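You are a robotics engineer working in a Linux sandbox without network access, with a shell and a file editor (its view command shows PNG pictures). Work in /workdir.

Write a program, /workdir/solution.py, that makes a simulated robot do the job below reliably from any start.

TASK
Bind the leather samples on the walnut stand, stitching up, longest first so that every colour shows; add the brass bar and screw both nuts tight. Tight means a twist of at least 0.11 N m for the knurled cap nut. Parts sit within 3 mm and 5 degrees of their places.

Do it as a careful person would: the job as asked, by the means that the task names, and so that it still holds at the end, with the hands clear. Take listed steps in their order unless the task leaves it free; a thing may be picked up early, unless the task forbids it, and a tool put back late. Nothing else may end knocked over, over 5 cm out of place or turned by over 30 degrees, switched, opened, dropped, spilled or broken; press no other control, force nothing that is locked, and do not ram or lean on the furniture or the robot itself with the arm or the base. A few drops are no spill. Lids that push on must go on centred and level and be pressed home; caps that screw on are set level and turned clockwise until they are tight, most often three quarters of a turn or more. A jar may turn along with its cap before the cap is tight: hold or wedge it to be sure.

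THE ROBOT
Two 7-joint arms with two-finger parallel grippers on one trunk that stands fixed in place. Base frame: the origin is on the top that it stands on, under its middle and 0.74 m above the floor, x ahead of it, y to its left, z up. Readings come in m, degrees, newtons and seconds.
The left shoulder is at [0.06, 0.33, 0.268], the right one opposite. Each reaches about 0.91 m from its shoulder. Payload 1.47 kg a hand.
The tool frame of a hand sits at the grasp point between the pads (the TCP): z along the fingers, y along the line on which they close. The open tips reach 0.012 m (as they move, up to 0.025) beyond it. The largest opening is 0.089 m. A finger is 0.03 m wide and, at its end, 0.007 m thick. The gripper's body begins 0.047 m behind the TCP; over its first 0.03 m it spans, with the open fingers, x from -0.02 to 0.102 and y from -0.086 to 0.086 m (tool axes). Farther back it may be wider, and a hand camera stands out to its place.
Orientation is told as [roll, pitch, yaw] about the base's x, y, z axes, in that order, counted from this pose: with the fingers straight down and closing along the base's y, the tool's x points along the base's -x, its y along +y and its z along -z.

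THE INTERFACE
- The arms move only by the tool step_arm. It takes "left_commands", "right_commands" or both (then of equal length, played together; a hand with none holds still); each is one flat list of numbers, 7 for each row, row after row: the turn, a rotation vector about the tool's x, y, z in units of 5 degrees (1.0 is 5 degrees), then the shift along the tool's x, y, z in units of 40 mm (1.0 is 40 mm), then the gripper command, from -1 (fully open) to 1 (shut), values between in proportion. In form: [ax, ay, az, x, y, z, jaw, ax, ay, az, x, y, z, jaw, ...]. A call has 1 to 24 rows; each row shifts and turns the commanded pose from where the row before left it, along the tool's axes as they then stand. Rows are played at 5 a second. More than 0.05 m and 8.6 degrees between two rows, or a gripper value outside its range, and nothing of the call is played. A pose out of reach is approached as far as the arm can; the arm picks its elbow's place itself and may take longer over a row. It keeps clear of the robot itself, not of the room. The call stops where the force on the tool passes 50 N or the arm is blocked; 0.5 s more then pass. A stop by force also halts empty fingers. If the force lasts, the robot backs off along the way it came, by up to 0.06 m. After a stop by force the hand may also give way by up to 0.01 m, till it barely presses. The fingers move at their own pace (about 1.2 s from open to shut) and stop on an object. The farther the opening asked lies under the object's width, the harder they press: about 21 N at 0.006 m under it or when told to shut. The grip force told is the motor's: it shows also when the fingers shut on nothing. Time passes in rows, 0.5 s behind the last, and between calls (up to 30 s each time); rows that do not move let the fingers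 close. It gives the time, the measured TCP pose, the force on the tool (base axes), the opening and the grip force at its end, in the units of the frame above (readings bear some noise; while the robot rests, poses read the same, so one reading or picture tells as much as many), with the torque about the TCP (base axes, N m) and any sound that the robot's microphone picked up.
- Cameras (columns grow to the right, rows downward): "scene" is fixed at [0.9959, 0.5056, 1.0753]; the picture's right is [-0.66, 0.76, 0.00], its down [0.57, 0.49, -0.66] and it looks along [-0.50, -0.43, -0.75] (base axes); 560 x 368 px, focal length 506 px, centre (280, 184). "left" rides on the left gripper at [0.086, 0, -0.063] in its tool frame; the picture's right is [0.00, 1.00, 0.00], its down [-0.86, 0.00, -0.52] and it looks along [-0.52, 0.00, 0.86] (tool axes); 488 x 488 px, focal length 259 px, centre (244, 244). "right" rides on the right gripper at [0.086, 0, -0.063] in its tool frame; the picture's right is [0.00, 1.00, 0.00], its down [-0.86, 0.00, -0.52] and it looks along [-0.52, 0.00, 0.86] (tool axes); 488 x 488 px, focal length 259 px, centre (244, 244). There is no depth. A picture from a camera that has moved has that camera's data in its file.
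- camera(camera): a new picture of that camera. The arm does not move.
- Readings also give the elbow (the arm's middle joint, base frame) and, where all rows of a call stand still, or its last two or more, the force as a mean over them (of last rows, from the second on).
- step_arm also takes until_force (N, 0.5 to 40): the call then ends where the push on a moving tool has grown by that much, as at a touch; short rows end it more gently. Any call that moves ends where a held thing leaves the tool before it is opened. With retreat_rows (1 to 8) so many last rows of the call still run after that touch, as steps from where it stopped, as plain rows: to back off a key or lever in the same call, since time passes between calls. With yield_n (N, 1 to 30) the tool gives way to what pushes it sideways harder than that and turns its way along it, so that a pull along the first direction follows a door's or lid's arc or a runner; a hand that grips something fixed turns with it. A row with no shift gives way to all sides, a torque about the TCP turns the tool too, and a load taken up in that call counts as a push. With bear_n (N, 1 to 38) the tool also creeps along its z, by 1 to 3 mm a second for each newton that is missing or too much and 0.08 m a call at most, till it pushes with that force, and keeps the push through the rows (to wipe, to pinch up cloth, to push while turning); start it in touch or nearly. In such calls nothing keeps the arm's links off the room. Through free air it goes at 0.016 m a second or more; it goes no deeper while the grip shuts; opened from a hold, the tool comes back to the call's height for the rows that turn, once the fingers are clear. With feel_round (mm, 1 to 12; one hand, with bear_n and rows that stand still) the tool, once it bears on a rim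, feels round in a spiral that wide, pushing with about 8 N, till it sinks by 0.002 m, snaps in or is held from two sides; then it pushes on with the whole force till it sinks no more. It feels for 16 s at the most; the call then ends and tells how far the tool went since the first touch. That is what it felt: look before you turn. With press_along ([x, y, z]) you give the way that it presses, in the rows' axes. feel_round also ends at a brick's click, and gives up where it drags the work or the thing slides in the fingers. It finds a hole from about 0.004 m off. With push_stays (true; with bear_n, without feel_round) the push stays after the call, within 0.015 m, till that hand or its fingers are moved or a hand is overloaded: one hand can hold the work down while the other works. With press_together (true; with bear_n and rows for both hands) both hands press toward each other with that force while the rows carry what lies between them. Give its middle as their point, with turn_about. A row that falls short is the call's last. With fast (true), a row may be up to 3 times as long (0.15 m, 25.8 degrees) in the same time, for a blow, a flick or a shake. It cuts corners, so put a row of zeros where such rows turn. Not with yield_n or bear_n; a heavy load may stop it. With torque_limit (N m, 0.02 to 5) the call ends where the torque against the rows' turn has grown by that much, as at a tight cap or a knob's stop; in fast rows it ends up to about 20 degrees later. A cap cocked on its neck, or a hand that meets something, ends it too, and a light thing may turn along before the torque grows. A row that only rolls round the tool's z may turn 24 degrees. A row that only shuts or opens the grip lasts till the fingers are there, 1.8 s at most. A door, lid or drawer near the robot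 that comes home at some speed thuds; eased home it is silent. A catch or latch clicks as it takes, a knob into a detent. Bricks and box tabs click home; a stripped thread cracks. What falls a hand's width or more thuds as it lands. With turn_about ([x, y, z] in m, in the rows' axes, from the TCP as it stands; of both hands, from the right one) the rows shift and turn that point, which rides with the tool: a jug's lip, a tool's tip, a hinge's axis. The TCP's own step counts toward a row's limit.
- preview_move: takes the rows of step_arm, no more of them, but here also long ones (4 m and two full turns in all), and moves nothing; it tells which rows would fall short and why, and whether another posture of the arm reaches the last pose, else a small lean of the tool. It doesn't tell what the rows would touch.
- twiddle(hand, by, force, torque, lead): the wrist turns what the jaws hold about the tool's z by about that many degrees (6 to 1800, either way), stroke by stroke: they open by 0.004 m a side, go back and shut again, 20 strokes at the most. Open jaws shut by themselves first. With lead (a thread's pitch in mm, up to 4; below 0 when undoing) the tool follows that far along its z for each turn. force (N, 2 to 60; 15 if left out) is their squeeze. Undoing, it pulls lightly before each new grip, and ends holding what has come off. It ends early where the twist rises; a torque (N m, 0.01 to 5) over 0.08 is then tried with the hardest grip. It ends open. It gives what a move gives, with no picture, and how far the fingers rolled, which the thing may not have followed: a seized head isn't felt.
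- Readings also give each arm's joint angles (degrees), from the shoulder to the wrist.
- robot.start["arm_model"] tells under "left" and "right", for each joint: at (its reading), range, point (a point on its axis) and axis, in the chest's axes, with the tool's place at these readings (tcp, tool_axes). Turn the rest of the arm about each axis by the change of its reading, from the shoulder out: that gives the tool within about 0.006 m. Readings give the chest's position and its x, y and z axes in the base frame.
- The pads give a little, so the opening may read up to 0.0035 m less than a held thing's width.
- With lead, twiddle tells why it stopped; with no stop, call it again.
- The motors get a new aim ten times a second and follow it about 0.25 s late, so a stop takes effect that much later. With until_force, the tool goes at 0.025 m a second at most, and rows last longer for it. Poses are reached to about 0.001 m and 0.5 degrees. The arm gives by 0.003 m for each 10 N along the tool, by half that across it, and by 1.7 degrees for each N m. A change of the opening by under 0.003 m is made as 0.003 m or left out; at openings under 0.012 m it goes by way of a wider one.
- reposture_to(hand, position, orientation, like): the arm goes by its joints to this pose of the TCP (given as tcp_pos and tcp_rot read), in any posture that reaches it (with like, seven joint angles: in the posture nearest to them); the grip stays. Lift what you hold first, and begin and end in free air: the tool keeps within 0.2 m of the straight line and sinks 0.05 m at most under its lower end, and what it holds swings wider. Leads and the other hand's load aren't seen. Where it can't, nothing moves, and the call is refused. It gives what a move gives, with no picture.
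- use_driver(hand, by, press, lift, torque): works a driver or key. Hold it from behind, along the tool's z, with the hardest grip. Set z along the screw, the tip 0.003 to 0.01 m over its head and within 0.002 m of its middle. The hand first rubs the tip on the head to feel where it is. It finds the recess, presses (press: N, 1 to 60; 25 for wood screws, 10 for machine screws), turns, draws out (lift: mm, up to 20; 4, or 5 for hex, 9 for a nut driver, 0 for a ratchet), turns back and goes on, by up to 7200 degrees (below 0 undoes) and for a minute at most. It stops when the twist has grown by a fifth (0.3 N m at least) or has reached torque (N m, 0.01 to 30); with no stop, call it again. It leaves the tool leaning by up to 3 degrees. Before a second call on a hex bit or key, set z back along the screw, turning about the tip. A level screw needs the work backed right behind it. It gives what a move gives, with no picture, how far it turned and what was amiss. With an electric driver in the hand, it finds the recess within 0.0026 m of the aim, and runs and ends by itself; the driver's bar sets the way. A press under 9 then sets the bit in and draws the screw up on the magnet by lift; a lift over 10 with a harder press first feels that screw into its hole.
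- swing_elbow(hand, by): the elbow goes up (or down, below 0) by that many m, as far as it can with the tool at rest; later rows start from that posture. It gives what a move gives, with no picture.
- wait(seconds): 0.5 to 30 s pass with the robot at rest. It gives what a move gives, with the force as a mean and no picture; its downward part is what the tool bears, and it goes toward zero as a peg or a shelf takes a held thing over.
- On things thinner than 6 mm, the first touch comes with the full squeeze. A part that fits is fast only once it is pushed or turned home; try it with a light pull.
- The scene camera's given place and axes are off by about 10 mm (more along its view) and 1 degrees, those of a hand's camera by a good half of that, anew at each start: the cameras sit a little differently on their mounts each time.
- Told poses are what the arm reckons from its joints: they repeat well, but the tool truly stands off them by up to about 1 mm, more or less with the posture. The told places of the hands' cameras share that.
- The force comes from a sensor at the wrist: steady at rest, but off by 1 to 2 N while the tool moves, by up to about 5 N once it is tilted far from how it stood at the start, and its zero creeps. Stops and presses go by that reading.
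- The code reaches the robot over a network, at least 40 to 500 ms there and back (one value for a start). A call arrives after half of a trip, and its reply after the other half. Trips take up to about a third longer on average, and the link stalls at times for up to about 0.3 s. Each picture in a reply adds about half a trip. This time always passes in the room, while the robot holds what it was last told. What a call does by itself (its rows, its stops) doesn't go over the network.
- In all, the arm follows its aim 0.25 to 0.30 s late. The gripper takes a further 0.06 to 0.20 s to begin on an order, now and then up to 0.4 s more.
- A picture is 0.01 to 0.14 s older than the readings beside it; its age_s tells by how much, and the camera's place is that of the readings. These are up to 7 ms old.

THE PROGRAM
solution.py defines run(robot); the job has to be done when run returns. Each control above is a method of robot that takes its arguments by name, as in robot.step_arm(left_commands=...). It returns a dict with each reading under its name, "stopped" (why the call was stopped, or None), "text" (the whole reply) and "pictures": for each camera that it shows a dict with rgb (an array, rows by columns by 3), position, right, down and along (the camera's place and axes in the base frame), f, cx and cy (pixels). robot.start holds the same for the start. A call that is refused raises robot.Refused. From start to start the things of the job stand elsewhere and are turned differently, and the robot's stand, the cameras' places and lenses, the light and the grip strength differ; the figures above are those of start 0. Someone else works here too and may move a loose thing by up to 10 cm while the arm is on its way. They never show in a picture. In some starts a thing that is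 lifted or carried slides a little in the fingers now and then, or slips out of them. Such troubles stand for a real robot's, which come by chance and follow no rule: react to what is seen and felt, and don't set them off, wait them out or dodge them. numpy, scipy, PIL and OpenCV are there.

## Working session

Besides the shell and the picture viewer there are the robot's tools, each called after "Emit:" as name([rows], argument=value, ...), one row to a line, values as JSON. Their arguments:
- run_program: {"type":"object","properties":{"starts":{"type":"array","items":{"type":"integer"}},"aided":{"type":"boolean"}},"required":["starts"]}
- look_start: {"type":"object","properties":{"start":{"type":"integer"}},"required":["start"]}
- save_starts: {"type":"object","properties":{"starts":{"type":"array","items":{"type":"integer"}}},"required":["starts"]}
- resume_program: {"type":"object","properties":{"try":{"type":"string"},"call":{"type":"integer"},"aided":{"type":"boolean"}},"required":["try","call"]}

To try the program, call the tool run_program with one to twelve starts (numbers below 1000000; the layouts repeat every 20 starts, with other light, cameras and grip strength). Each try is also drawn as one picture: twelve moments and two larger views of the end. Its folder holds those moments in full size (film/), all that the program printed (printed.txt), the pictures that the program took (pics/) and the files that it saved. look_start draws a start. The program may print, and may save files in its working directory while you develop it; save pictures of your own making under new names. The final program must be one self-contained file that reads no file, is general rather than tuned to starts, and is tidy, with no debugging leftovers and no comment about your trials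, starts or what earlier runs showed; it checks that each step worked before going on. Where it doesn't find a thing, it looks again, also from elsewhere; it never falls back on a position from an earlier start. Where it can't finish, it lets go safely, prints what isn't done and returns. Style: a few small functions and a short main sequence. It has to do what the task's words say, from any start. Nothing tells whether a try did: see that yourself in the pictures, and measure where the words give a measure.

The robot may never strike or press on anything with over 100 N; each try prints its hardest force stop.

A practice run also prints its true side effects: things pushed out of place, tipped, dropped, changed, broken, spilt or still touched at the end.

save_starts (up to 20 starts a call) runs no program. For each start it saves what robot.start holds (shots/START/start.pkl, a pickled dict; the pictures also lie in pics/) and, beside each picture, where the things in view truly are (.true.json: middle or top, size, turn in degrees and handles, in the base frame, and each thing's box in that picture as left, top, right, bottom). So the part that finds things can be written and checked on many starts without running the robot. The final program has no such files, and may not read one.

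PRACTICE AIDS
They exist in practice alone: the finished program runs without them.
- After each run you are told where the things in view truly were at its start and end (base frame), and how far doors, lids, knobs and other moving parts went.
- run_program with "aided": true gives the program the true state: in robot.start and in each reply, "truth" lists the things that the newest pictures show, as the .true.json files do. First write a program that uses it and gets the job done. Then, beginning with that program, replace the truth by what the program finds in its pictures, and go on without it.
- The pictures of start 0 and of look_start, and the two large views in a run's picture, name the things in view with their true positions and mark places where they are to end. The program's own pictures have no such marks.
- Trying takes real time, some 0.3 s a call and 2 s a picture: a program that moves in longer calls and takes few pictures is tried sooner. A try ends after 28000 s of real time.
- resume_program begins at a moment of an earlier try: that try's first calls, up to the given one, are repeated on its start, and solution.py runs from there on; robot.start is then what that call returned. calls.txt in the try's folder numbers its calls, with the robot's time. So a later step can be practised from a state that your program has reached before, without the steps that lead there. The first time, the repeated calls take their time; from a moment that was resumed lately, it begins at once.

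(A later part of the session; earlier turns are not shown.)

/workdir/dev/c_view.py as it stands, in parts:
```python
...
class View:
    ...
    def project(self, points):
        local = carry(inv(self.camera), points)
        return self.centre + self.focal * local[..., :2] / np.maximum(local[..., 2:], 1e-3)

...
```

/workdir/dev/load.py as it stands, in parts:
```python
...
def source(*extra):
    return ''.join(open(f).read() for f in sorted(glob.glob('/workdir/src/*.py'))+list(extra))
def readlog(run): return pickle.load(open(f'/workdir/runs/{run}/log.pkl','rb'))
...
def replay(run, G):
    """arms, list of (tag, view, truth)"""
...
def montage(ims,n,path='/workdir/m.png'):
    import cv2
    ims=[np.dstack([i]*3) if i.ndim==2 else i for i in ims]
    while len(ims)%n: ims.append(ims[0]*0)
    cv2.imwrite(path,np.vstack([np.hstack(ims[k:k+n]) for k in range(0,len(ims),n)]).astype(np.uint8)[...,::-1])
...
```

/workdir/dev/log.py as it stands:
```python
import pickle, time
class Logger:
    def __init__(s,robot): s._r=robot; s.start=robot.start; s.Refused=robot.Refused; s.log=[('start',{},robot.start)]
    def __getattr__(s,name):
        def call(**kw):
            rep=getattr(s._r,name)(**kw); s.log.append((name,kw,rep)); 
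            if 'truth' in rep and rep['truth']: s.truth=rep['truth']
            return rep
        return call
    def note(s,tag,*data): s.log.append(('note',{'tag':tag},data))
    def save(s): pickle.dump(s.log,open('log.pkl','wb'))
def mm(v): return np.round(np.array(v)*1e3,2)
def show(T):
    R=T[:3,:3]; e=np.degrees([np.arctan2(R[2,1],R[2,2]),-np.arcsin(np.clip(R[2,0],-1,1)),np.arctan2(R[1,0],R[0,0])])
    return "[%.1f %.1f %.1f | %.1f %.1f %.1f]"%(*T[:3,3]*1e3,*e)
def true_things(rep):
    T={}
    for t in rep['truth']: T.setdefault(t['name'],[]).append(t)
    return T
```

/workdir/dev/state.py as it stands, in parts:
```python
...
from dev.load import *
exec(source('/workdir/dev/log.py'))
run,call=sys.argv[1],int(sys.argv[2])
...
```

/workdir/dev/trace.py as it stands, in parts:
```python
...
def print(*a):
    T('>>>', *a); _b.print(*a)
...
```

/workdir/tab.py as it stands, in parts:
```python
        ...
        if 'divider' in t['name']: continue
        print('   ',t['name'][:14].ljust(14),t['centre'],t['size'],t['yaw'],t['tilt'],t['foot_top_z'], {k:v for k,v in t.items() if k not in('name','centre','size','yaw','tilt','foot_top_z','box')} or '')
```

Emit:
run_program(starts=[60,68,69,72], aided=true)

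```text
start 60: the program ran to its end; ended at 1881 s after 1087 calls; force stops 0; side effects: none; picture: runs/038_start60/film.png
truly, at the start (base frame, m): walnut sample stand middle [0.293, 0.058, 0.044], turned 94.0 degrees; black leather sample middle [0.254, 0.242, 0.019], turned 91.0 degrees; red leather sample middle [0.253, -0.066, 0.019], turned 86.0 degrees; blue leather sample middle [0.235, -0.229, 0.019], turned 86.0 degrees; brown leather sample middle [0.238, 0.16, 0.019], turned 91.0 degrees; green leather sample middle [0.23, -0.146, 0.019], turned 86.0 degrees; orange leather sample middle [0.394, -0.159, 0.019], turned 86.0 degrees; grey leather sample middle [0.401, 0.162, 0.019], turned 91.0 degrees; yellow leather sample middle [0.397, -0.241, 0.019], turned 86.0 degrees; pink leather sample middle [0.414, -0.078, 0.019], turned 86.0 degrees; cream leather sample middle [0.414, 0.244, 0.019], turned 91.0 degrees; brass binding bar middle [0.095, 0.075, 0.004], turned 69.0 degrees; knurled cap nut middle [0.445, 0.375, 0.009], turned 2.0 degrees; knurled cap nut middle [0.389, 0.367, 0.009], turned 173.0 degrees; sample board middle [0.322, 0.243, 0.008], turned 91.0 degrees; short divider middle [0.391, -0.328, 0.025], turned -180.0 degrees
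truly, at the end (base frame, m): walnut sample stand middle [0.293, 0.058, 0.044], turned 94.0 degrees; black leather sample middle [0.291, 0.057, 0.021], turned 94.0 degrees; red leather sample middle [0.284, 0.057, 0.026], turned 94.0 degrees; blue leather sample middle [0.279, 0.057, 0.031], turned 94.0 degrees; brown leather sample middle [0.273, 0.057, 0.036], turned 93.0 degrees; green leather sample middle [0.268, 0.056, 0.041], turned 94.0 degrees; orange leather sample middle [0.263, 0.055, 0.046], turned 93.0 degrees; grey leather sample middle [0.257, 0.055, 0.051], turned 94.0 degrees; yellow leather sample middle [0.252, 0.056, 0.056], turned 94.0 degrees; pink leather sample middle [0.247, 0.055, 0.061], turned 94.0 degrees; cream leather sample middle [0.241, 0.054, 0.066], turned 94.0 degrees; brass binding bar middle [0.182, 0.091, 0.004], turned 87.0 degrees; knurled cap nut middle [0.445, 0.375, 0.009], turned 2.0 degrees; knurled cap nut middle [0.389, 0.367, 0.009], turned 173.0 degrees; sample board middle [0.322, 0.243, 0.008], turned 91.0 degrees; sample board middle [0.32, -0.154, 0.008], turned 86.0 degrees
Trouble: sample 5 slipped out of the fingers.
Trouble: the bar slipped out of the fingers.
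Trouble: the bar is out of reach.
Trouble: the bar is out of reach.
Trouble: the bar is out of reach.
Trouble: the bar is out of reach.
Trouble: the bar is out of reach.
Trouble: the bar is out of reach.
Trouble: the bar is out of reach.
Trouble: the bar is out of reach.
Trouble: the bar is out of reach.
   return _persist(bench, step, *a)
  File "solution.py", line 1523, in persist
    raise reason
  File "solution.py", line 1519, in persist
    return step(bench, *arguments)
  File "solution.py", line 1587, in g
    r = f(*a, **k)
  File "solution.py", line 1404, in bind
    fetch(bench, plate)
    ~~~~~^^^^^^^^^^^^^^
  File "solution.py", line 1350, in fetch
    drag(bench, part)
    ~~~~^^^^^^^^^^^^^
  File "solution.py", line 1587, in g
    r = f(*a, **k)
  File "solution.py", line 1332, in drag
    raise Trouble(f"{part.name} is out of reach")
<run_path>.Trouble: the bar is out of reach

start 68: the program ran to its end; ended at 2162 s after 1265 calls; force stops 0; side effects: none; picture: runs/038_start68/film.png
truly, at the start (base frame, m): walnut sample stand middle [0.288, 0.046, 0.044], turned 87.0 degrees; black leather sample middle [0.243, 0.243, 0.019], turned 86.0 degrees; red leather sample middle [0.226, -0.094, 0.019], turned 89.0 degrees; blue leather sample middle [0.219, -0.258, 0.019], turned 89.0 degrees; brown leather sample middle [0.221, 0.162, 0.019], turned 86.0 degrees; green leather sample middle [0.209, -0.176, 0.019], turned 89.0 degrees; orange leather sample middle [0.373, -0.177, 0.019], turned 89.0 degrees; grey leather sample middle [0.384, 0.152, 0.019], turned 86.0 degrees; yellow leather sample middle [0.381, -0.259, 0.019], turned 89.0 degrees; pink leather sample middle [0.388, -0.095, 0.019], turned 89.0 degrees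; cream leather sample middle [0.403, 0.233, 0.019], turned 86.0 degrees; brass binding bar middle [0.09, 0.164, 0.004], turned 49.0 degrees; knurled cap nut middle [0.177, 0.392, 0.007], turned 111.0 degrees; knurled cap nut middle [0.443, 0.34, 0.015], turned -131.0 degrees; short divider middle [0.391, -0.328, 0.025], turned -180.0 degrees; short divider middle [0.391, -0.37, 0.025], turned -180.0 degrees
truly, at the end (base frame, m): walnut sample stand middle [0.287, 0.047, 0.044], turned 86.0 degrees; black leather sample middle [0.284, 0.047, 0.022], turned 86.0 degrees; red leather sample middle [0.278, 0.048, 0.026], turned 86.0 degrees; blue leather sample middle [0.273, 0.047, 0.031], turned 86.0 degrees; brown leather sample middle [0.267, 0.048, 0.036], turned 86.0 degrees; green leather sample middle [0.262, 0.049, 0.041], turned 86.0 degrees; orange leather sample middle [0.256, 0.049, 0.046], turned 86.0 degrees; grey leather sample middle [0.251, 0.049, 0.051], turned 87.0 degrees; yellow leather sample middle [0.245, 0.049, 0.056], turned 86.0 degrees; pink leather sample middle [0.24, 0.049, 0.061], turned 86.0 degrees; cream leather sample middle [0.235, 0.05, 0.066], turned 86.0 degrees; brass binding bar middle [0.222, 0.051, 0.073], turned 86.0 degrees; knurled cap nut middle [0.221, 0.033, 0.084], turned 69.0 degrees; knurled cap nut middle [0.223, 0.069, 0.084], turned 168.0 degrees; long divider middle [0.416, -0.62, 0.025], turned 90.0 degrees; letter n type middle [0.287, 0.577, 0.02], turned 90.0 degrees
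Trouble: something is in the way of the fingers at the first nut.
Trouble: the first nut is not to be seen.
Trouble: something is in the way of the fingers at the first nut.
Trouble: something is in the way of the fingers at the first nut.
alone the first nut z 105.9 [0.11, 0.14, 0.17, 0.12, 0.15, 0.14, 0.13, 0.13, 0.12, 0.12, 0.12, 0.15] [(87.0, 0.044), (72.0, 0.084), (-125.0, 0.015)] -> [(87.0, 0.044), (70.0, 0.084), (-125.0, 0.015)]
both the first nut z 106.0 [0.1, 0.05, 0.08, 0.11, 0.09, 0.14, 0.15, 0.12, 0.12, 0.11, 0.11, 0.13] [(87.0, 0.044), (70.0, 0.084), (168.0, 0.084)] -> [(86.0, 0.044), (69.0, 0.084), (168.0, 0.084)]
both the second nut z 106.4 [0.05, 0.03, 0.03, 0.04, 0.03, 0.03, 0.03, 0.02, 0.03, 0.06, 0.05, 0.08] [(86.0, 0.044), (69.0, 0.084), (168.0, 0.084)] -> [(86.0, 0.044), (69.0, 0.084), (168.0, 0.084)]

start 69: the program ran to its end; ended at 1666 s after 1101 calls; force stops 0; side effects: none; picture: runs/038_start69/film.png
truly, at the start (base frame, m): walnut sample stand middle [0.312, 0.046, 0.044], turned 91.0 degrees; black leather sample middle [0.228, 0.245, 0.019], turned 90.0 degrees; red leather sample middle [0.177, -0.076, 0.019], turned 92.0 degrees; blue leather sample middle [0.178, -0.24, 0.019], turned 92.0 degrees; brown leather sample middle [0.211, 0.163, 0.019], turned 90.0 degrees; green leather sample middle [0.164, -0.158, 0.019], turned 92.0 degrees; orange leather sample middle [0.328, -0.152, 0.019], turned 92.0 degrees; grey leather sample middle [0.375, 0.163, 0.019], turned 90.0 degrees; yellow leather sample middle [0.34, -0.234, 0.019], turned 92.0 degrees; pink leather sample middle [0.339, -0.07, 0.019], turned 92.0 degrees; cream leather sample middle [0.388, 0.245, 0.019], turned 90.0 degrees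; brass binding bar middle [0.174, 0.363, 0.011], turned 168.0 degrees; knurled cap nut middle [0.47, 0.244, 0.007], turned -68.0 degrees; knurled cap nut middle [0.48, 0.2, 0.007], turned -19.0 degrees; short divider middle [0.391, -0.328, 0.025], turned -180.0 degrees; short divider middle [0.391, -0.37, 0.025], turned -180.0 degrees
truly, at the end (base frame, m): walnut sample stand middle [0.312, 0.046, 0.044], turned 91.0 degrees; black leather sample middle [0.31, 0.046, 0.021], turned 91.0 degrees; red leather sample middle [0.303, 0.046, 0.026], turned 91.0 degrees; blue leather sample middle [0.298, 0.046, 0.031], turned 91.0 degrees; brown leather sample middle [0.292, 0.046, 0.036], turned 91.0 degrees; green leather sample middle [0.287, 0.045, 0.041], turned 91.0 degrees; orange leather sample middle [0.281, 0.046, 0.046], turned 91.0 degrees; grey leather sample middle [0.277, 0.046, 0.051], turned 91.0 degrees; yellow leather sample middle [0.27, 0.045, 0.056], turned 91.0 degrees; pink leather sample middle [0.265, 0.045, 0.061], turned 91.0 degrees; cream leather sample middle [0.26, 0.045, 0.066], turned 91.0 degrees; brass binding bar middle [0.174, 0.363, 0.011], turned 168.0 degrees; knurled cap nut middle [0.47, 0.244, 0.007], turned -68.0 degrees; knurled cap nut middle [0.48, 0.2, 0.007], turned -19.0 degrees; sample board middle [0.296, 0.245, 0.008], turned 90.0 degrees; letter o type middle [0.179, 0.523, 0.02], turned 90.0 degrees
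Trouble: the bar is out of reach.
Trouble: the bar is out of reach.
Trouble: the bar is out of reach.
Trouble: the bar is out of reach.
Trouble: the bar is out of reach.
Trouble: the bar is out of reach.
Trouble: the bar is out of reach.
Trouble: the bar is out of reach.
Trouble: the bar is out of reach.
Trouble: the bar is out of reach.
   return _persist(bench, step, *a)
  File "solution.py", line 1523, in persist
    raise reason
  File "solution.py", line 1519, in persist
    return step(bench, *arguments)
  File "solution.py", line 1587, in g
    r = f(*a, **k)
  File "solution.py", line 1404, in bind
    fetch(bench, plate)
    ~~~~~^^^^^^^^^^^^^^
  File "solution.py", line 1350, in fetch
    drag(bench, part)
    ~~~~^^^^^^^^^^^^^
  File "solution.py", line 1587, in g
    r = f(*a, **k)
  File "solution.py", line 1332, in drag
    raise Trouble(f"{part.name} is out of reach")
<run_path>.Trouble: the bar is out of reach

start 72: the program ran to its end; ended at 1171 s after 786 calls; force stops 0; side effects: none; picture: runs/038_start72/film.png
truly, at the start (base frame, m): walnut sample stand middle [0.314, 0.044, 0.044], turned 90.0 degrees; black leather sample middle [0.228, 0.245, 0.019], turned 90.0 degrees; red leather sample middle [0.248, -0.075, 0.019], turned 85.0 degrees; blue leather sample middle [0.23, -0.238, 0.019], turned 85.0 degrees; brown leather sample middle [0.212, 0.163, 0.019], turned 90.0 degrees; green leather sample middle [0.225, -0.156, 0.019], turned 85.0 degrees; orange leather sample middle [0.389, -0.169, 0.019], turned 85.0 degrees; grey leather sample middle [0.375, 0.163, 0.019], turned 90.0 degrees; yellow leather sample middle [0.392, -0.251, 0.019], turned 85.0 degrees; pink leather sample middle [0.409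, -0.088, 0.019], turned 85.0 degrees; cream leather sample middle [0.389, 0.245, 0.019], turned 90.0 degrees; brass binding bar middle [0.25, 0.385, 0.008], turned 92.0 degrees; knurled cap nut middle [0.165, 0.028, 0.007], turned -68.0 degrees; knurled cap nut middle [0.442, 0.051, 0.007], turned 50.0 degrees; red dauber middle [0.281, -0.33, 0.058], turned 90.0 degrees; short divider middle [0.391, -0.328, 0.025], turned -180.0 degrees
truly, at the end (base frame, m): walnut sample stand middle [0.314, 0.044, 0.044], turned 90.0 degrees; black leather sample middle [0.312, 0.045, 0.021], turned 90.0 degrees; red leather sample middle [0.305, 0.044, 0.026], turned 90.0 degrees; blue leather sample middle [0.299, 0.044, 0.031], turned 90.0 degrees; brown leather sample middle [0.294, 0.044, 0.036], turned 90.0 degrees; green leather sample middle [0.289, 0.044, 0.041], turned 90.0 degrees; orange leather sample middle [0.283, 0.043, 0.046], turned 90.0 degrees; grey leather sample middle [0.278, 0.045, 0.051], turned 91.0 degrees; yellow leather sample middle [0.272, 0.043, 0.056], turned 90.0 degrees; pink leather sample middle [0.263, 0.09, 0.029], turned 1.0 degrees; cream leather sample middle [0.389, 0.245, 0.019], turned 90.0 degrees; brass binding bar middle [0.25, 0.385, 0.008], turned 92.0 degrees; knurled cap nut middle [0.165, 0.028, 0.007], turned -68.0 degrees; knurled cap nut middle [0.442, 0.051, 0.007], turned 50.0 degrees; sample board middle [0.296, 0.245, 0.008], turned 90.0 degrees; sample board middle [0.315, -0.163, 0.008], turned 85.0 degrees
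Trouble: sample 9 slipped out of the fingers.
Trouble: sample 9 is not to be seen.
Trouble: sample 9 is not to be seen.
Trouble: sample 9 is not to be seen.
Trouble: sample 9 is not to be seen.
Trouble: sample 9 is not to be seen.
Trouble: sample 9 is not to be seen.
Trouble: sample 9 is not where it was.
Trouble: sample 9 is not to be seen.
Trouble: sample 9 is not to be seen.
persist(bench, step, *a)
  File "solution.py", line 1523, in persist
    raise reason
  File "solution.py", line 1519, in persist
    return step(bench, *arguments)
  File "solution.py", line 1587, in g
    r = f(*a, **k)
  File "solution.py", line 1404, in bind
    fetch(bench, plate)
    ~~~~~^^^^^^^^^^^^^^
  File "solution.py", line 1345, in fetch
    locate(bench, part)
    ~~~~~~^^^^^^^^^^^^^
  File "solution.py", line 1587, in g
    r = f(*a, **k)
  File "solution.py", line 1174, in locate
    raise Trouble(f"{part.name} is not to be seen")
<run_path>.Trouble: sample 9 is not to be seen
```

```bash
cd /workdir; cat > trf.sh <<'EOF'
#!/bin/bash
# trf.sh run pattern before after : filtered trace round the first match
grep -vE "picture|spot|follow_stand|stroke|park|survey|swing_elbow|look_round ->" /workdir/runs/$1/trace.txt | grep -B${3:-8} -A${4:-8} -m${5:-1} -E "$2" | sed -E 's/ +/ /g; s/ cpu ?[0-9]+//; s/stopped in row [0-9]+ \((left|right) hand\): //; s/-0\.0 /0 /g; s/ 0\.0 / 0 /g; s/the arm would meet the robot.s body; //; s/no clear posture reaches the la[a-z ]*//; s/the force on the tool changed by[a-z ]*/touch /' | cut -c1-${W:-170}
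EOF
chmod +x trf.sh; ./trf.sh 038_start60 "bar slipped" 12 22; echo; ./trf.sh 038_start69 "out of reach" 22 3; ls -la runs/038*/log.pkl
```

```text
[ 830.9 #502] look_round . [0.095 0.075 0.006] 0.054
[ 830.9 #503] choose 96 -> left 1.92 [95.1 77.0 98.4 | 180.0 0 -90.0]
[ 850.3 #518] choose 54 -> left 2.13 [152.3 153.9 57.1 | 180.0 -40.0 180.0]
[ 859.2 #523] fit_bar -> best ([94.5 74.8 8.6 | -0.2 8.6 158.8], 0.816)
[ 859.2 #523] locate -> None the bar @[94.5 74.8 8.6 | -0.2 8.6 158.8]
[ 859.2 #523] choose 0 -> left NONE
[ 876.0 #529] choose 4 -> right 2.37 [94.0 80.5 25.4 | 171.1 14.6 66.5]
[ 894.6 #536] refit -> ([94.8 74.9 7.0 | -0.2 8.4 158.6], 0.575)
[ 902.2 #540] pick_up -> True the bar
[ 902.2 #540] put_down .
[ 902.2 #541] choose 766 -> right 1.68 [345.2 -80.7 41.1 | 179.9 14.9 85.4]
[ 907.6 #543] stopped right the held thing left the tool; the comma [185.4 51.9 139.7 | 174.1 15.1 72.3] goal [345.2 -80.7 69.1 | 179.9 14.9 85.4] twist 0.02
[ 907.6 #543] >>> Trouble: the bar slipped out of the fingers.
[ 907.6 #543] let_go .
[ 973.4 #581] refit -> ([228.5 53.7 0.2 | 0 0 3.5], 0.861)
[ 973.4 #581] bind . the bar
[ 973.4 #581] look_round . [0.182 0.091 0.006] 0.054
[ 973.4 #582] choose 125 -> left 1.32 [156.2 91.1 54.4 | 180.0 0 -0.0]
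[ 994.8 #596] choose 54 -> left 1.92 [184.2 91.1 98.4 | 180.0 0 180.0]
[1007.7 #602] fit_bar -> best ([181.3 91.7 7.6 | 0 0 177.0], 0.831)
[1007.7 #602] locate -> None the bar @[181.3 91.7 8.0 | 0 0 177.0]
[1007.7 #602] choose 0 -> left NONE
[1007.7 #602] choose 0 -> left NONE
[1007.7 #602] drag . the bar @[181.3 91.7 8.0 | 0 0 177.0]
[1007.7 #602] choose 0 -> left NONE
[1007.7 #602] >>> Trouble: the bar is out of reach.
[1007.7 #602] let_go .
[1073.5 #639] refit -> ([228.5 53.5 0.2 | 0 0 3.5], 0.824)
[1073.5 #639] bind . the bar
[1073.5 #639] look_round . [0.182 0.091 0.006] 0.054
[1073.5 #640] choose 138 -> left 1.32 [155.8 91.1 54.4 | 180.0 0 -0.0]
[1091.0 #651] choose 62 -> left 1.98 [116.4 91.6 42.6 | 180.0 0 60.0]
[1102.1 #659] fit_bar -> best ([181.5 91.6 8.0 | 0 0.0 177.0], 0.678)
[1102.1 #659] locate -> None the bar @[181.5 91.6 8.0 | 0 0.0 177.0]
[1102.1 #659] choose 0 -> left NONE

[ 538.6 #363] hover -> [259.1 45.2 82.5 | 179.9 -1.3 -178.5]
[ 545.8 #369] stopped right touch [258.9 45.4 85.4 | 179.8 -1.2 -178.6] goal [259.1 45.2 79.5 | 179.9 -1.3 -178.5] twist 0.01
[ 547.1 #371] choose 2 -> right 0.00 [355.4 47.7 114.7 | 180.0 0 -178.6]
[ 551.8 #375] refit -> ([246.5 45.2 68.3 | 0 0 1.3], 0.929)
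[ 551.8 #375] shows_in_place -> True sample 10
[ 551.8 #375] bind . the bar
[ 551.8 #375] look_round . [0.176 0.361 0.014] 0.054
[ 551.8 #376] choose 103 -> right 1.60 [232.5 317.8 37.4 | 180.0 -20.0 90.0]
[ 559.8 #382] preview row 18: the arm would meet the other arm; short by 0.004 m and 0 degrees; [178.7 267.2 100.1 | 180.0 -40.0 150.0]
[ 559.8 #383] preview row 21: the arm would meet the other arm; short by 0.016 m and 0 degrees; [204.4 283.9 116.6 | 180.0 -20.0 180.0]
[ 573.6 #388] choose 27 -> left 2.13 [233.0 281.5 65.1 | 180.0 -40.0 180.0]
[ 582.3 #393] fit_bar -> best ([174.5 364.9 15.9 | 5.8 -29.7 -104.7], 0.559)
[ 582.3 #393] locate -> None the bar @[174.5 364.9 15.9 | 5.8 -29.7 -104.7]
[ 582.3 #393] choose 2 -> left NONE
[ 582.3 #394] preview row 20: short by 0.012 m and 0 degrees; [167.6 371.1 65.1 | -170.0 -59.5 -110.4]
[ 582.3 #395] preview row 19: short by 0.017 m and 0 degrees; [166.4 366.9 67.1 | -172.9 -44.6 -106.8]
[ 582.3 #396] preview row 20: short by 0.011 m and 0 degrees; [168.4 372.7 60.8 | -172.9 -44.6 -106.8]
[ 582.3 #397] preview row 21: short by 0.008 m and 0 degrees; [169.3 375.2 57.3 | -170.0 -59.5 -110.4]
[ 582.3 #398] preview row 22: short by 0.055 m and 0 degrees; [171.0 379.3 49.5 | -170.0 -59.5 -110.4]
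[ 582.3 #398] choose 11 -> left NONE
[ 582.3 #398] drag . the bar @[174.5 364.9 15.9 | 5.8 -29.7 -104.7]
[ 582.3 #398] choose 434 -> left NONE
[ 582.3 #398] >>> Trouble: the bar is out of reach.
[ 582.3 #398] let_go .
[ 657.8 #435] refit -> ([247.2 45.0 0.2 | 0 0 1.1], 0.822)
[ 657.8 #435] bind . the bar
-rw-r--r-- 1 agent agent 113205382 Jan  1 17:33 runs/038_start60/log.pkl
-rw-r--r-- 1 agent agent 104758105 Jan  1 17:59 runs/038_start68/log.pkl
-rw-r--r-- 1 agent agent  97538641 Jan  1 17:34 runs/038_start69/log.pkl
-rw-r--r-- 1 agent agent  91158752 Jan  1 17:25 runs/038_start72/log.pkl
```

```bash
cd /workdir; ./trf.sh 038_start72 "9 slipped" 10 16;  cat src/e_find.py | sed -n '/def sample_guesses\|def fit_sample/,$p' | head -70; grep -n "^def " src/e_find.py src/c_view.py
```

```text
[ 441.9 #296] refit -> ([247.1 44.7 58.6 | 0 0 0.2], 0.950)
[ 441.9 #296] shows_in_place -> True sample 8
[ 441.9 #296] bind . sample 9 @[391.6 -86.9 21.1 | 0 0 -4.6]
[ 441.9 #296] locate -> None sample 9 @[391.6 -86.9 21.0 | 0 0 -4.6]
[ 441.9 #297] choose 9 -> left 0.00 [409.5 -88.3 36.6 | 180.0 0 175.4] [267.1 44.0 79.1 | 180.0 0 -179.8]
[ 448.6 #302] refit -> ([391.4 -86.5 20.7 | 0 0.2 -4.7], 0.911)
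[ 448.6 #302] stitching -> 27.290
[ 454.9 #306] pick_up -> True sample 9
[ 454.9 #306] thread . sample 9
[ 458.7 #309] stopped left the held thing left the tool; the comman [297.2 44.4 125.5 | 180.0 0 179.7] goal [296.9 44.0 121.0 | -180.0 0 -179.9] twist 0.01
[ 458.7 #309] >>> Trouble: sample 9 slipped out of the fingers.
[ 458.7 #309] let_go .
[ 513.0 #347] refit -> ([249.2 43.9 -0.3 | 0 0 0.3], 0.779)
[ 513.0 #347] refit -> ([376.4 245.0 20.4 | 0 0 -0.1], 0.909)
[ 513.0 #347] sample 9
[ 513.0 #347] sample 10 @[376.4 245.0 20.4 | 0 0 -0.1]
[ 513.0 #347] bind . sample 9
[ 513.0 #348] choose 2 -> left 0.00 [229.2 43.8 114.7 | -180.0 0 0.3]
[ 526.1 #354] refit -> ([250.3 44.0 61.8 | 0 0 0.2], 0.622)
[ 526.1 #355] choose 2 -> left 0.00 [229.2 43.8 134.7 | -180.0 0 0.3]
[ 529.8 #359] refit -> ([249.3 42.9 60.3 | 0 0 0.2], 0.723)
[ 529.8 #359] shows_in_place -> False sample 9
[ 529.8 #359] >>> Trouble: sample 9 is not to be seen.
[ 529.8 #359] let_go .
[ 586.1 #398] refit -> ([249.4 44.0 -0.3 | 0 0 0.3], 0.739)
[ 586.1 #398] refit -> ([376.6 245.1 20.4 | 0 0 0.1], 0.931)
[ 586.1 #398] sample 9
def fit_sample(views, length, is_vacant):
    """The poses in which a sample of this length fits the pictures, each with its support."""
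    guesses = [middle @ shift(HOLE_INSET - length / 2) for middle in rectangles(views, length, SAMPLE_WIDTH)]
    results = [fit_plate(views, sample_outline(length), guess) for guess in distinct(filter(is_vacant, guesses), 48)]
    return [(frame, support) for frame, support in results if support > 0.4 and has_length(views, frame, length)]


def swings(view, frame, length, inset):
    """How the colour swings at the pitch of the stitches, on lines about this far inside the free end and the sides."""
    end, side, found = length - HOLE_INSET, SAMPLE_WIDTH / 2 - inset, []
    for seam in [line((end - inset, -0.019, 0), (end - inset, 0.019, 0), 0.0004)] + [
            line((0.013, y, 0), (end - 0.008, y, 0), 0.0004) for y in (-side, side)]:
        points = carry(frame, seam[:, :3] + np.cross(seam[:, 3:], (0, 0, 1)) * np.linspace(-0.001, 0.001, 5)[:, None, None])
        shades = np.log(cv2.remap(view.image, view.project(points).astype(np.float32), None, cv2.INTER_LINEAR) + 15)
        weights = np.sqrt(np.hanning(len(seam))) * view.shows(points[2])
        wave = weights * np.exp(2j * np.pi * (seam[:, :3] * seam[:, 3:]).sum(1) / STITCH_PITCH)
        found.append((wave - weights * wave.sum() / (weights.sum() + 1e-9)) @ shades / np.sqrt(weights.sum() + 1))
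    return np.array(found)


def stitching(view, frame, length):
    """How many times more the colour swings along the seams than on the plain leather beside them."""
    seams, *plain = (swings(view, frame, length, inset) for inset in (SEAM_INSET, 0.0075, 0.01, 0.0125, 0.015, 0.0175))
    plain = np.reshape(plain, (-1, 3))
    grain = (plain.conj().T @ plain).real
    weights = inv(grain + (0.02 * np.trace(grain) + 1e-9) * np.eye(3))
    seams, plain = ((swing.conj() * (swing @ weights)).real.sum(-1) for swing in (seams, plain))
    return np.sqrt(seams.max(1).mean() / (plain.mean() + 1e-9))


def find_board(views, middles):
    """The board under these samples."""
    yaw = np.median([heading(middle) % 180 - 180 * (heading(middle) % 180 > 90) for middle in middles])
    guess = shift(*np.mean(middles, 0)[:2, 3]) @ turn(z=yaw)
    guess = search(views, board_outline, guess, (0.04, 0.06, 0), 0.002)
    return fit(views, board_outline, guess, (0, 0, 1, 0.005, 0.005, 0))


def fit_mount(arm, views, freedom, span=0.0):
    """Places the hand's camera by the open fingers, which show in each of its pictures."""
    own = [copy.copy(view) for view in views]
    for view in own:
        view.tool, view.blockers = np.eye(4), []
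    guess = search(own, finger_outline, np.eye(4), (span,) * 3, 0.0012)
    arm.mount = inv(fit(own, finger_outline, guess, (*freedom, 0.01, 0.01, 0.01))[0]) @ arm.mount


def level_mount(arm, views, stand, blockers):
    """Turns the hand's camera until the stand is level in its pictures."""
    stand = search(views, stand_outline, stand, (0.006, 0.006, 0), 0.001, blockers)
    for _ in range(2):
        leaning, _ = fit(views, stand_outline, stand, (2, 2, 3, 0.005, 0.005, 0.005), blockers)
        arm.mount = turn(*-views[0].tool[:3, :3].T @ lean(leaning)) @ arm.mount
        fit_mount(arm, views, (0, 0, 0.6))
    return fit(views, stand_outline, stand, (0, 0, 3, 0.005, 0.005, 0.005), blockers)


src/e_find.py:4:def patches(view):
src/e_find.py:20:def rectangles(views, length, width):
src/e_find.py:34:def fit_plate(views, outline, guess):
src/e_find.py:43:def distinct(guesses, count=24):
src/e_find.py:52:def find_stand(views):
src/e_find.py:58:def follow_stand(views, outline, stand, span, blockers=()):
src/e_find.py:69:def contrast(views, frame, x):
src/e_find.py:76:def has_length(views, frame, length):
src/e_find.py:82:def fit_sample(views, length, is_vacant):
src/e_find.py:89:def swings(view, frame, length, inset):
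src/e_find.py:102:def stitching(view, frame, length):
src/e_find.py:112:def find_board(views, middles):
src/e_find.py:120:def fit_mount(arm, views, freedom, span=0.0):
src/e_find.py:129:def level_mount(arm, views, stand, blockers):
src/c_view.py:59:def edge_equations(view, outline, frame, reach, blockers):
src/c_view.py:74:def fit(views, outline, guess, freedom, blockers=(), reaches=(5, 4, 3, 2, 1.5, 1.5)):
src/c_view.py:92:def search(views, outline, guess, spans, step, blockers=()):
src/c_view.py:105:def best(results):
src/c_view.py:109:def refit(views, outline, frame, freedom, blockers=()):
```

```bash
cd /workdir; cat > /tmp/v3.py <<'EOF'
import sys; sys.path.insert(0,'/workdir')
from dev.load import *
exec(source('/workdir/dev/log.py'))
run=sys.argv[1]; a,b=int(sys.argv[3]),int(sys.argv[4]); pt=np.array(eval(sys.argv[2])); R=int(sys.argv[5]) if len(sys.argv)>5 else 130
log=readlog(run); num={}; k=-1
for i,x in enumerate(log):
    if x[0]!='note': k+=1; num[i]=k
arms,V=replay(run,globals()); ims=[]
for tag,v,truth in V:
    if a<=num[v.index]<=b:
        c=v.project(pt).astype(int)
        if (abs(c-244)>270).any(): continue
        c=c.clip(0,487)
        if truth and not ims: print([(t['name'],t['centre'],t['tilt'],t['yaw'],t['foot_top_z']) for t in truth if np.linalg.norm(np.array(t['centre'])-pt)<0.025])
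        im=cv2.resize(np.pad(v.rgb,((R,R),(R,R),(0,0)))[c[1]:c[1]+2*R,c[0]:c[0]+2*R],(300,300),interpolation=cv2.INTER_CUBIC).copy(); cv2.putText(im,str(num[v.index]),(2,14),0,0.5,(255,0,0))
        ims.append(im)
montage(ims[:8],min(4,len(ims)))
EOF
python /tmp/v3.py 038_start72 0.263,0.09,0.029 315 360; sed -n 1,82p src/e_find.py
```

```text
[('pink leather sample', [0.263, 0.09, 0.029], 59, 1.0, [0.0, 0.057])]
# ---------------------------------------------------------------- finding things

@functools.lru_cache(16)
def patches(view):
    """The corners of a picture's evenly coloured areas that have four of them."""
    shades = cv2.GaussianBlur(np.log(view.plain + 12), (0, 0), 0.7)
    slope = np.linalg.norm(np.gradient(2 * shades - 1.4 * shades.mean(2, keepdims=True), axis=(0, 1)), axis=(0, 3))
    found = []
    for limit in (0.02, 0.035, 0.06):
        _, seeds = cv2.connectedComponents((slope < limit).astype(np.uint8), connectivity=4)
        grown = cv2.watershed(view.plain.astype(np.uint8), seeds.copy())
        for label in 1 + np.flatnonzero(np.bincount(seeds.ravel())[1:] > 400):
            hull = cv2.convexHull(cv2.findNonZero((grown == label).astype(np.uint8))).astype(np.float32)
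            corners = cv2.approxPolyN(hull, 4).reshape(4, 2) if len(hull) > 4 else None
            if corners is not None and cv2.contourArea(hull) > 0.9 * cv2.contourArea(corners):
                found.append(corners.astype(float))
    return found


def rectangles(views, length, width):
    """The poses, the most level first, in which a rectangle of this size would show as one of the patches."""
    model, found = np.array([(1, 1, 0), (1, -1, 0), (-1, -1, 0), (-1, 1, 0)]) * (length / 2, width / 2, 0), []
    for view in views:
        for corners, first in itertools.product(patches(view), (0, 1)):
            seen = (np.roll(corners, first, 0) - view.centre) / view.focal
            _, turns, places, errors = cv2.solvePnPGeneric(model, seen, np.eye(3), None, flags=cv2.SOLVEPNP_IPPE)
            for turned, place, error in zip(turns, places, np.ravel(errors) * view.focal):
                middle = view.camera @ pose(cv2.Rodrigues(turned)[0], place.ravel())
                if error < 2 and tilt(middle) < 60 and -0.01 < middle[2, 3] < POST_TOP + 0.01:
                    found += [(tilt(middle) + 8 * error, middle @ turn(z=yaw)) for yaw in (0, 180)]
    return [middle for _, middle in sorted(found, key=lambda item: item[0])]


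def fit_plate(views, outline, guess):
    """Fits a flat thing that may lie aslant, but takes it as level where the pictures allow that."""
    frame, support = fit(views, outline, guess, (6, 6, 4, 0.005, 0.005, 0.005))
    if tilt(frame) < 8:
        level = fit(views, outline, levelled(frame), (0, 0, 3, 0.005, 0.005, 0.005))
        return best([level, (frame, support - 0.08)])
    return frame, support


def distinct(guesses, count=24):
    """The first few of the guesses that differ."""
    kept = []
    for guess in guesses:
        if all(distance(guess, other) > 0.006 or abs(guess - other).max() > 0.1 for other in kept):
            kept.append(guess)
    return kept[:count]


def find_stand(views):
    guesses = [shift(*middle[:2, 3]) @ turn(z=heading(middle)) @ shift(-(STAND_FRONT + STAND_BACK) / 2)
               for middle in rectangles(views, STAND_FRONT - STAND_BACK, 2 * STAND_HALF)]
    return best(fit(views, stand_outline, guess, (0, 0, 3, 0.005, 0.005, 0.003)) for guess in distinct(guesses))


def follow_stand(views, outline, stand, span, blockers=()):
    """Finds the stand again, where it was or anywhere within the span of that place."""
    stand, freedom = shift(z=-stand[2, 3]) @ stand, (0, 0, 3, 0.005, 0.005, 0.001)
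    found = refit(views, outline, stand, freedom, blockers)
    if found[1] > 0.55:
        return found
    guesses = [search(views, outline, stand @ turn(z=yaw), (span, span, 0), span / 36, blockers) for yaw in span * np.linspace(-250, 250, 15)]
    frame, support = best(fit(views, outline, guess, freedom, blockers) for guess in guesses)
    return best([found, (frame, support - 0.04)])


def contrast(views, frame, x):
    """How much the colour changes across a plate at this x, in the pictures that show it there."""
    strips = carry(frame, [line((x + step, -0.018, 0), (x + step, 0.018, 0))[:, :3] for step in np.linspace(-0.003, 0.003, 7)])
    shades = [np.median(np.log(view.colours(view.project(strips)) + 12), axis=1) for view in views if view.shows(strips[3]).mean() > 0.7]
    return np.median([np.linalg.norm(shade[3:] - shade[:-3], axis=1).max() for shade in shades] or 0)


def has_length(views, frame, length):
    """Whether the colour that lies round the holes ends at this length, and not at a shorter one."""
    *inside, end = (contrast(views, frame, other - HOLE_INSET) for other in SAMPLE_LENGTHS[SAMPLE_LENGTHS <= length][::-1])
    return max(inside, default=0) < min(end / 2, 0.2) and end > 0.1


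def fit_sample(views, length, is_vacant):
```

View /workdir/m.png

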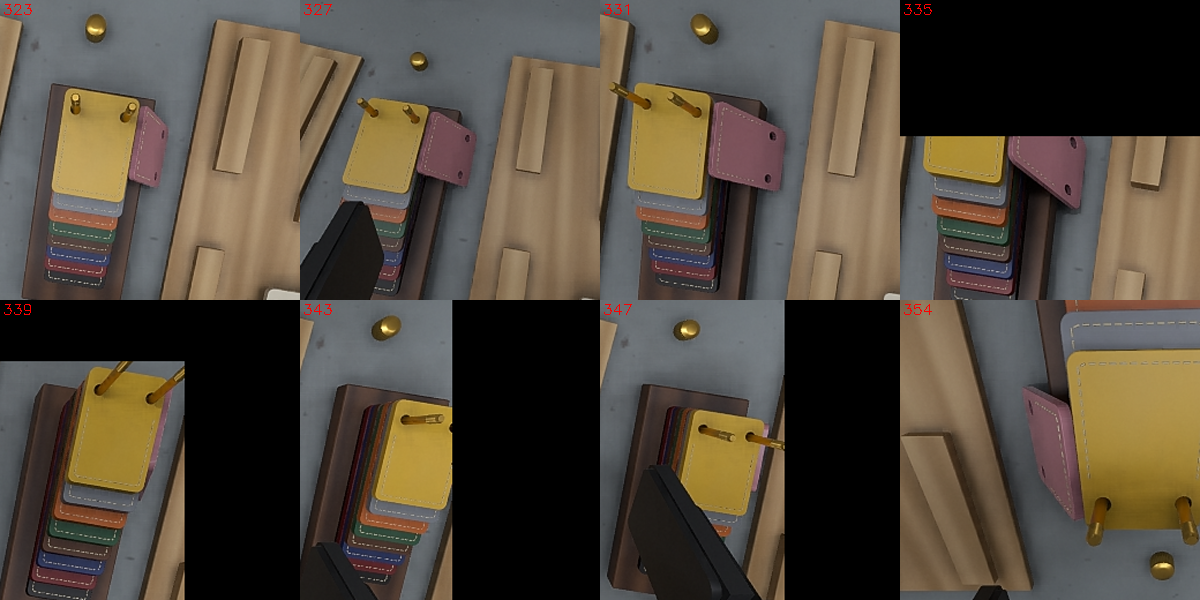

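```bash
cd /workdir; sed -n 45,115p src/c_view.py; sed -n '/^def sample_outline/,/^def bar_outline/p' src/b_shapes.py; sed -n '/^def hand_boxes/,$p' src/a_geom.py | head -30; cat dev/drops.py | head -30
```

```text
        edges = edges[self.shows(carry(frame, edges[:, :3]), blockers)]
        pixels = self.project(carry(frame, edges[:, :3]))
        along = unit(self.project(carry(frame, edges[:, :3] + 1e-4 * edges[:, 3:])) - pixels)
        return edges[:, :3], pixels, along[:, ::-1] * (1, -1)

    def slopes(self, pixels, normals, reach):
        """How fast the colour changes along each normal, in steps of half a pixel."""
        steps = np.arange(-reach - 1, reach + 1.01, 0.5)
        across = pixels[:, None] + normals[:, None] * steps[:, None]
        along = normals[:, None, ::-1] * (1, -1)
        profile = sum(self.colours(across + k * along) for k in (-1, 0, 1)) / 3
        return steps[1:-1], np.linalg.norm(profile[:, 2:] - profile[:, :-2], axis=2)


def edge_equations(view, outline, frame, reach, blockers):
    """For each edge point: how it moves with the pose, where the edge truly is, and how clearly."""
    points, pixels, normals = view.edges_of(outline, frame, blockers)
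    if not len(points):
        return np.zeros((0, 8))
    steps, slopes = view.slopes(pixels, normals, reach)
    peak = 1 + (slopes * np.exp(-0.4 * (steps / reach) ** 2))[:, 1:-1].argmax(1)
    before, at, after = (slopes[np.arange(len(peak)), peak + k] for k in (-1, 0, 1))
    offset = steps[peak] + np.clip(0.25 * (before - after) / np.minimum(before - 2 * at + after, -1e-6), -0.5, 0.5)
    clarity = np.clip((at - 3) / 12, 0, 1) * (at >= np.maximum(before, after))
    moved = np.stack([view.project(carry(frame, points + 1e-5 * axis)) - pixels for axis in np.eye(3)], 2)
    by_shift = (moved * normals[:, :, None]).sum(1) / 1e-5
    return np.c_[np.radians(np.cross(points, by_shift)), by_shift, offset, clarity]


def fit(views, outline, guess, freedom, blockers=(), reaches=(5, 4, 3, 2, 1.5, 1.5)):
    """The pose near the guess that lays the outline on the pictures' edges, and the share that lies so.

    freedom tells how far the guess may be off: three turns and three shifts in the thing's axes."""
    frame, stiffness = guess, 1 / np.maximum(freedom, 1e-7) ** 2
    for reach in reaches:
        table = np.vstack([edge_equations(view, outline, frame, reach, blockers) for view in views])
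        if len(table) < 12:
            return guess, 0.0
        rates, offsets, clarity = table[:, :6], table[:, 6], table[:, 7]
        so_far, step = np.r_[turn_between(guess, frame), (inv(guess) @ frame)[:3, 3]], np.zeros(6)
        for _ in range(6):
            weighted = rates.T * (clarity / (1 + ((offsets - rates @ step) / (0.25 * reach)) ** 2))
            step = np.linalg.solve(weighted @ rates + np.diag(stiffness), weighted @ offsets - stiffness * so_far)
        frame = frame @ shift(*step[3:]) @ turn(*step[:3])
    return frame, np.mean((abs(offsets - rates @ step) < 0.8) & (clarity > 0.15))


def search(views, outline, guess, spans, step, blockers=()):
    """The best of a grid of shifts along the thing's axes, as a start for fit."""
    shifts = np.array(list(itertools.product(*[step * np.arange(-round(span / step), round(span / step) + 1) for span in spans])))
    score = np.zeros(len(shifts))
    for view in views:
        points, _, normals = view.edges_of(outline, guess, blockers)
        if len(points):
            pixels = view.project(carry(guess, points + shifts[:, None]))
            change = np.linalg.norm(view.colours(pixels + 1.5 * normals) - view.colours(pixels - 1.5 * normals), axis=2)
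            score += np.sqrt(change).sum(1)
    return guess @ shift(*shifts[score.argmax()])


def best(results):
    return max(results, key=lambda result: result[1], default=(None, 0.0))


def refit(views, outline, frame, freedom, blockers=()):
    """Like fit, for a thing that may have shifted by some millimetres."""
    shifted = search(views, outline, frame, np.multiply(freedom[3:], 1.6), 0.001, blockers)
    (far, support), near = (fit(views, outline, guess, freedom, blockers) for guess in (shifted, frame))
    return best([near, (far, support - 0.05)])


def sample_outline(length):
    top = rim(-HOLE_INSET, length - HOLE_INSET, SAMPLE_WIDTH / 2, 0, 0.007)
    top = top[top[:, 4] < 0.5]
    return lambda eye: np.vstack([hole_edges(), *slab_edges(top, SAMPLE_THICK, eye)[:2]])


def bar_outline(eye):
def hand_boxes(tool, opening):
    """The hand as boxes, its camera first."""
    return [box.moved(tool) for box in hand_shape(opening)]


import sys,re,glob,os; sys.path.insert(0,'/workdir')
from dev.load import *
COL=['black','red','blue','brown','green','orange','grey','yellow','pink','cream']
for p in sorted(sum([glob.glob(f'/workdir/runs/{a}*/trace.txt') for a in sys.argv[1:]],[])):
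    run=p.split('/')[-2]; L=None
    for l in open(p):
        m=re.search(r'#(\d+).*>>> Trouble: (sample (\d+)|the bar|the \w+ nut) (slipped|has shifted|does not show|does not go|fell)',l)
        if not m or not os.path.exists(p[:-9]+'log.pkl'): continue
        L=L or [x for x in readlog(run) if x[0]!='note']; i=int(m.group(1)); word=COL[int(m.group(3))-1] if m.group(3) else 'bar' if 'bar' in m.group(2) else 'nut'
        side=[s for s in ('left','right') if s+'_commands' in L[i][1]]
        seen=[t for n,kw,r in L[i:i+45] for t in (r.get('truth') or []) if word in t['name'] and n=='camera']
        t=seen[-1] if seen else None
        print(run,i,m.group(2),m.group(4),'hand',side and np.round(L[i][2][side[0]+'_tcp_pos'],3),'->',t and (t['centre'],'yaw',t['yaw'],'tilt',t['tilt'],t['foot_top_z']))
```

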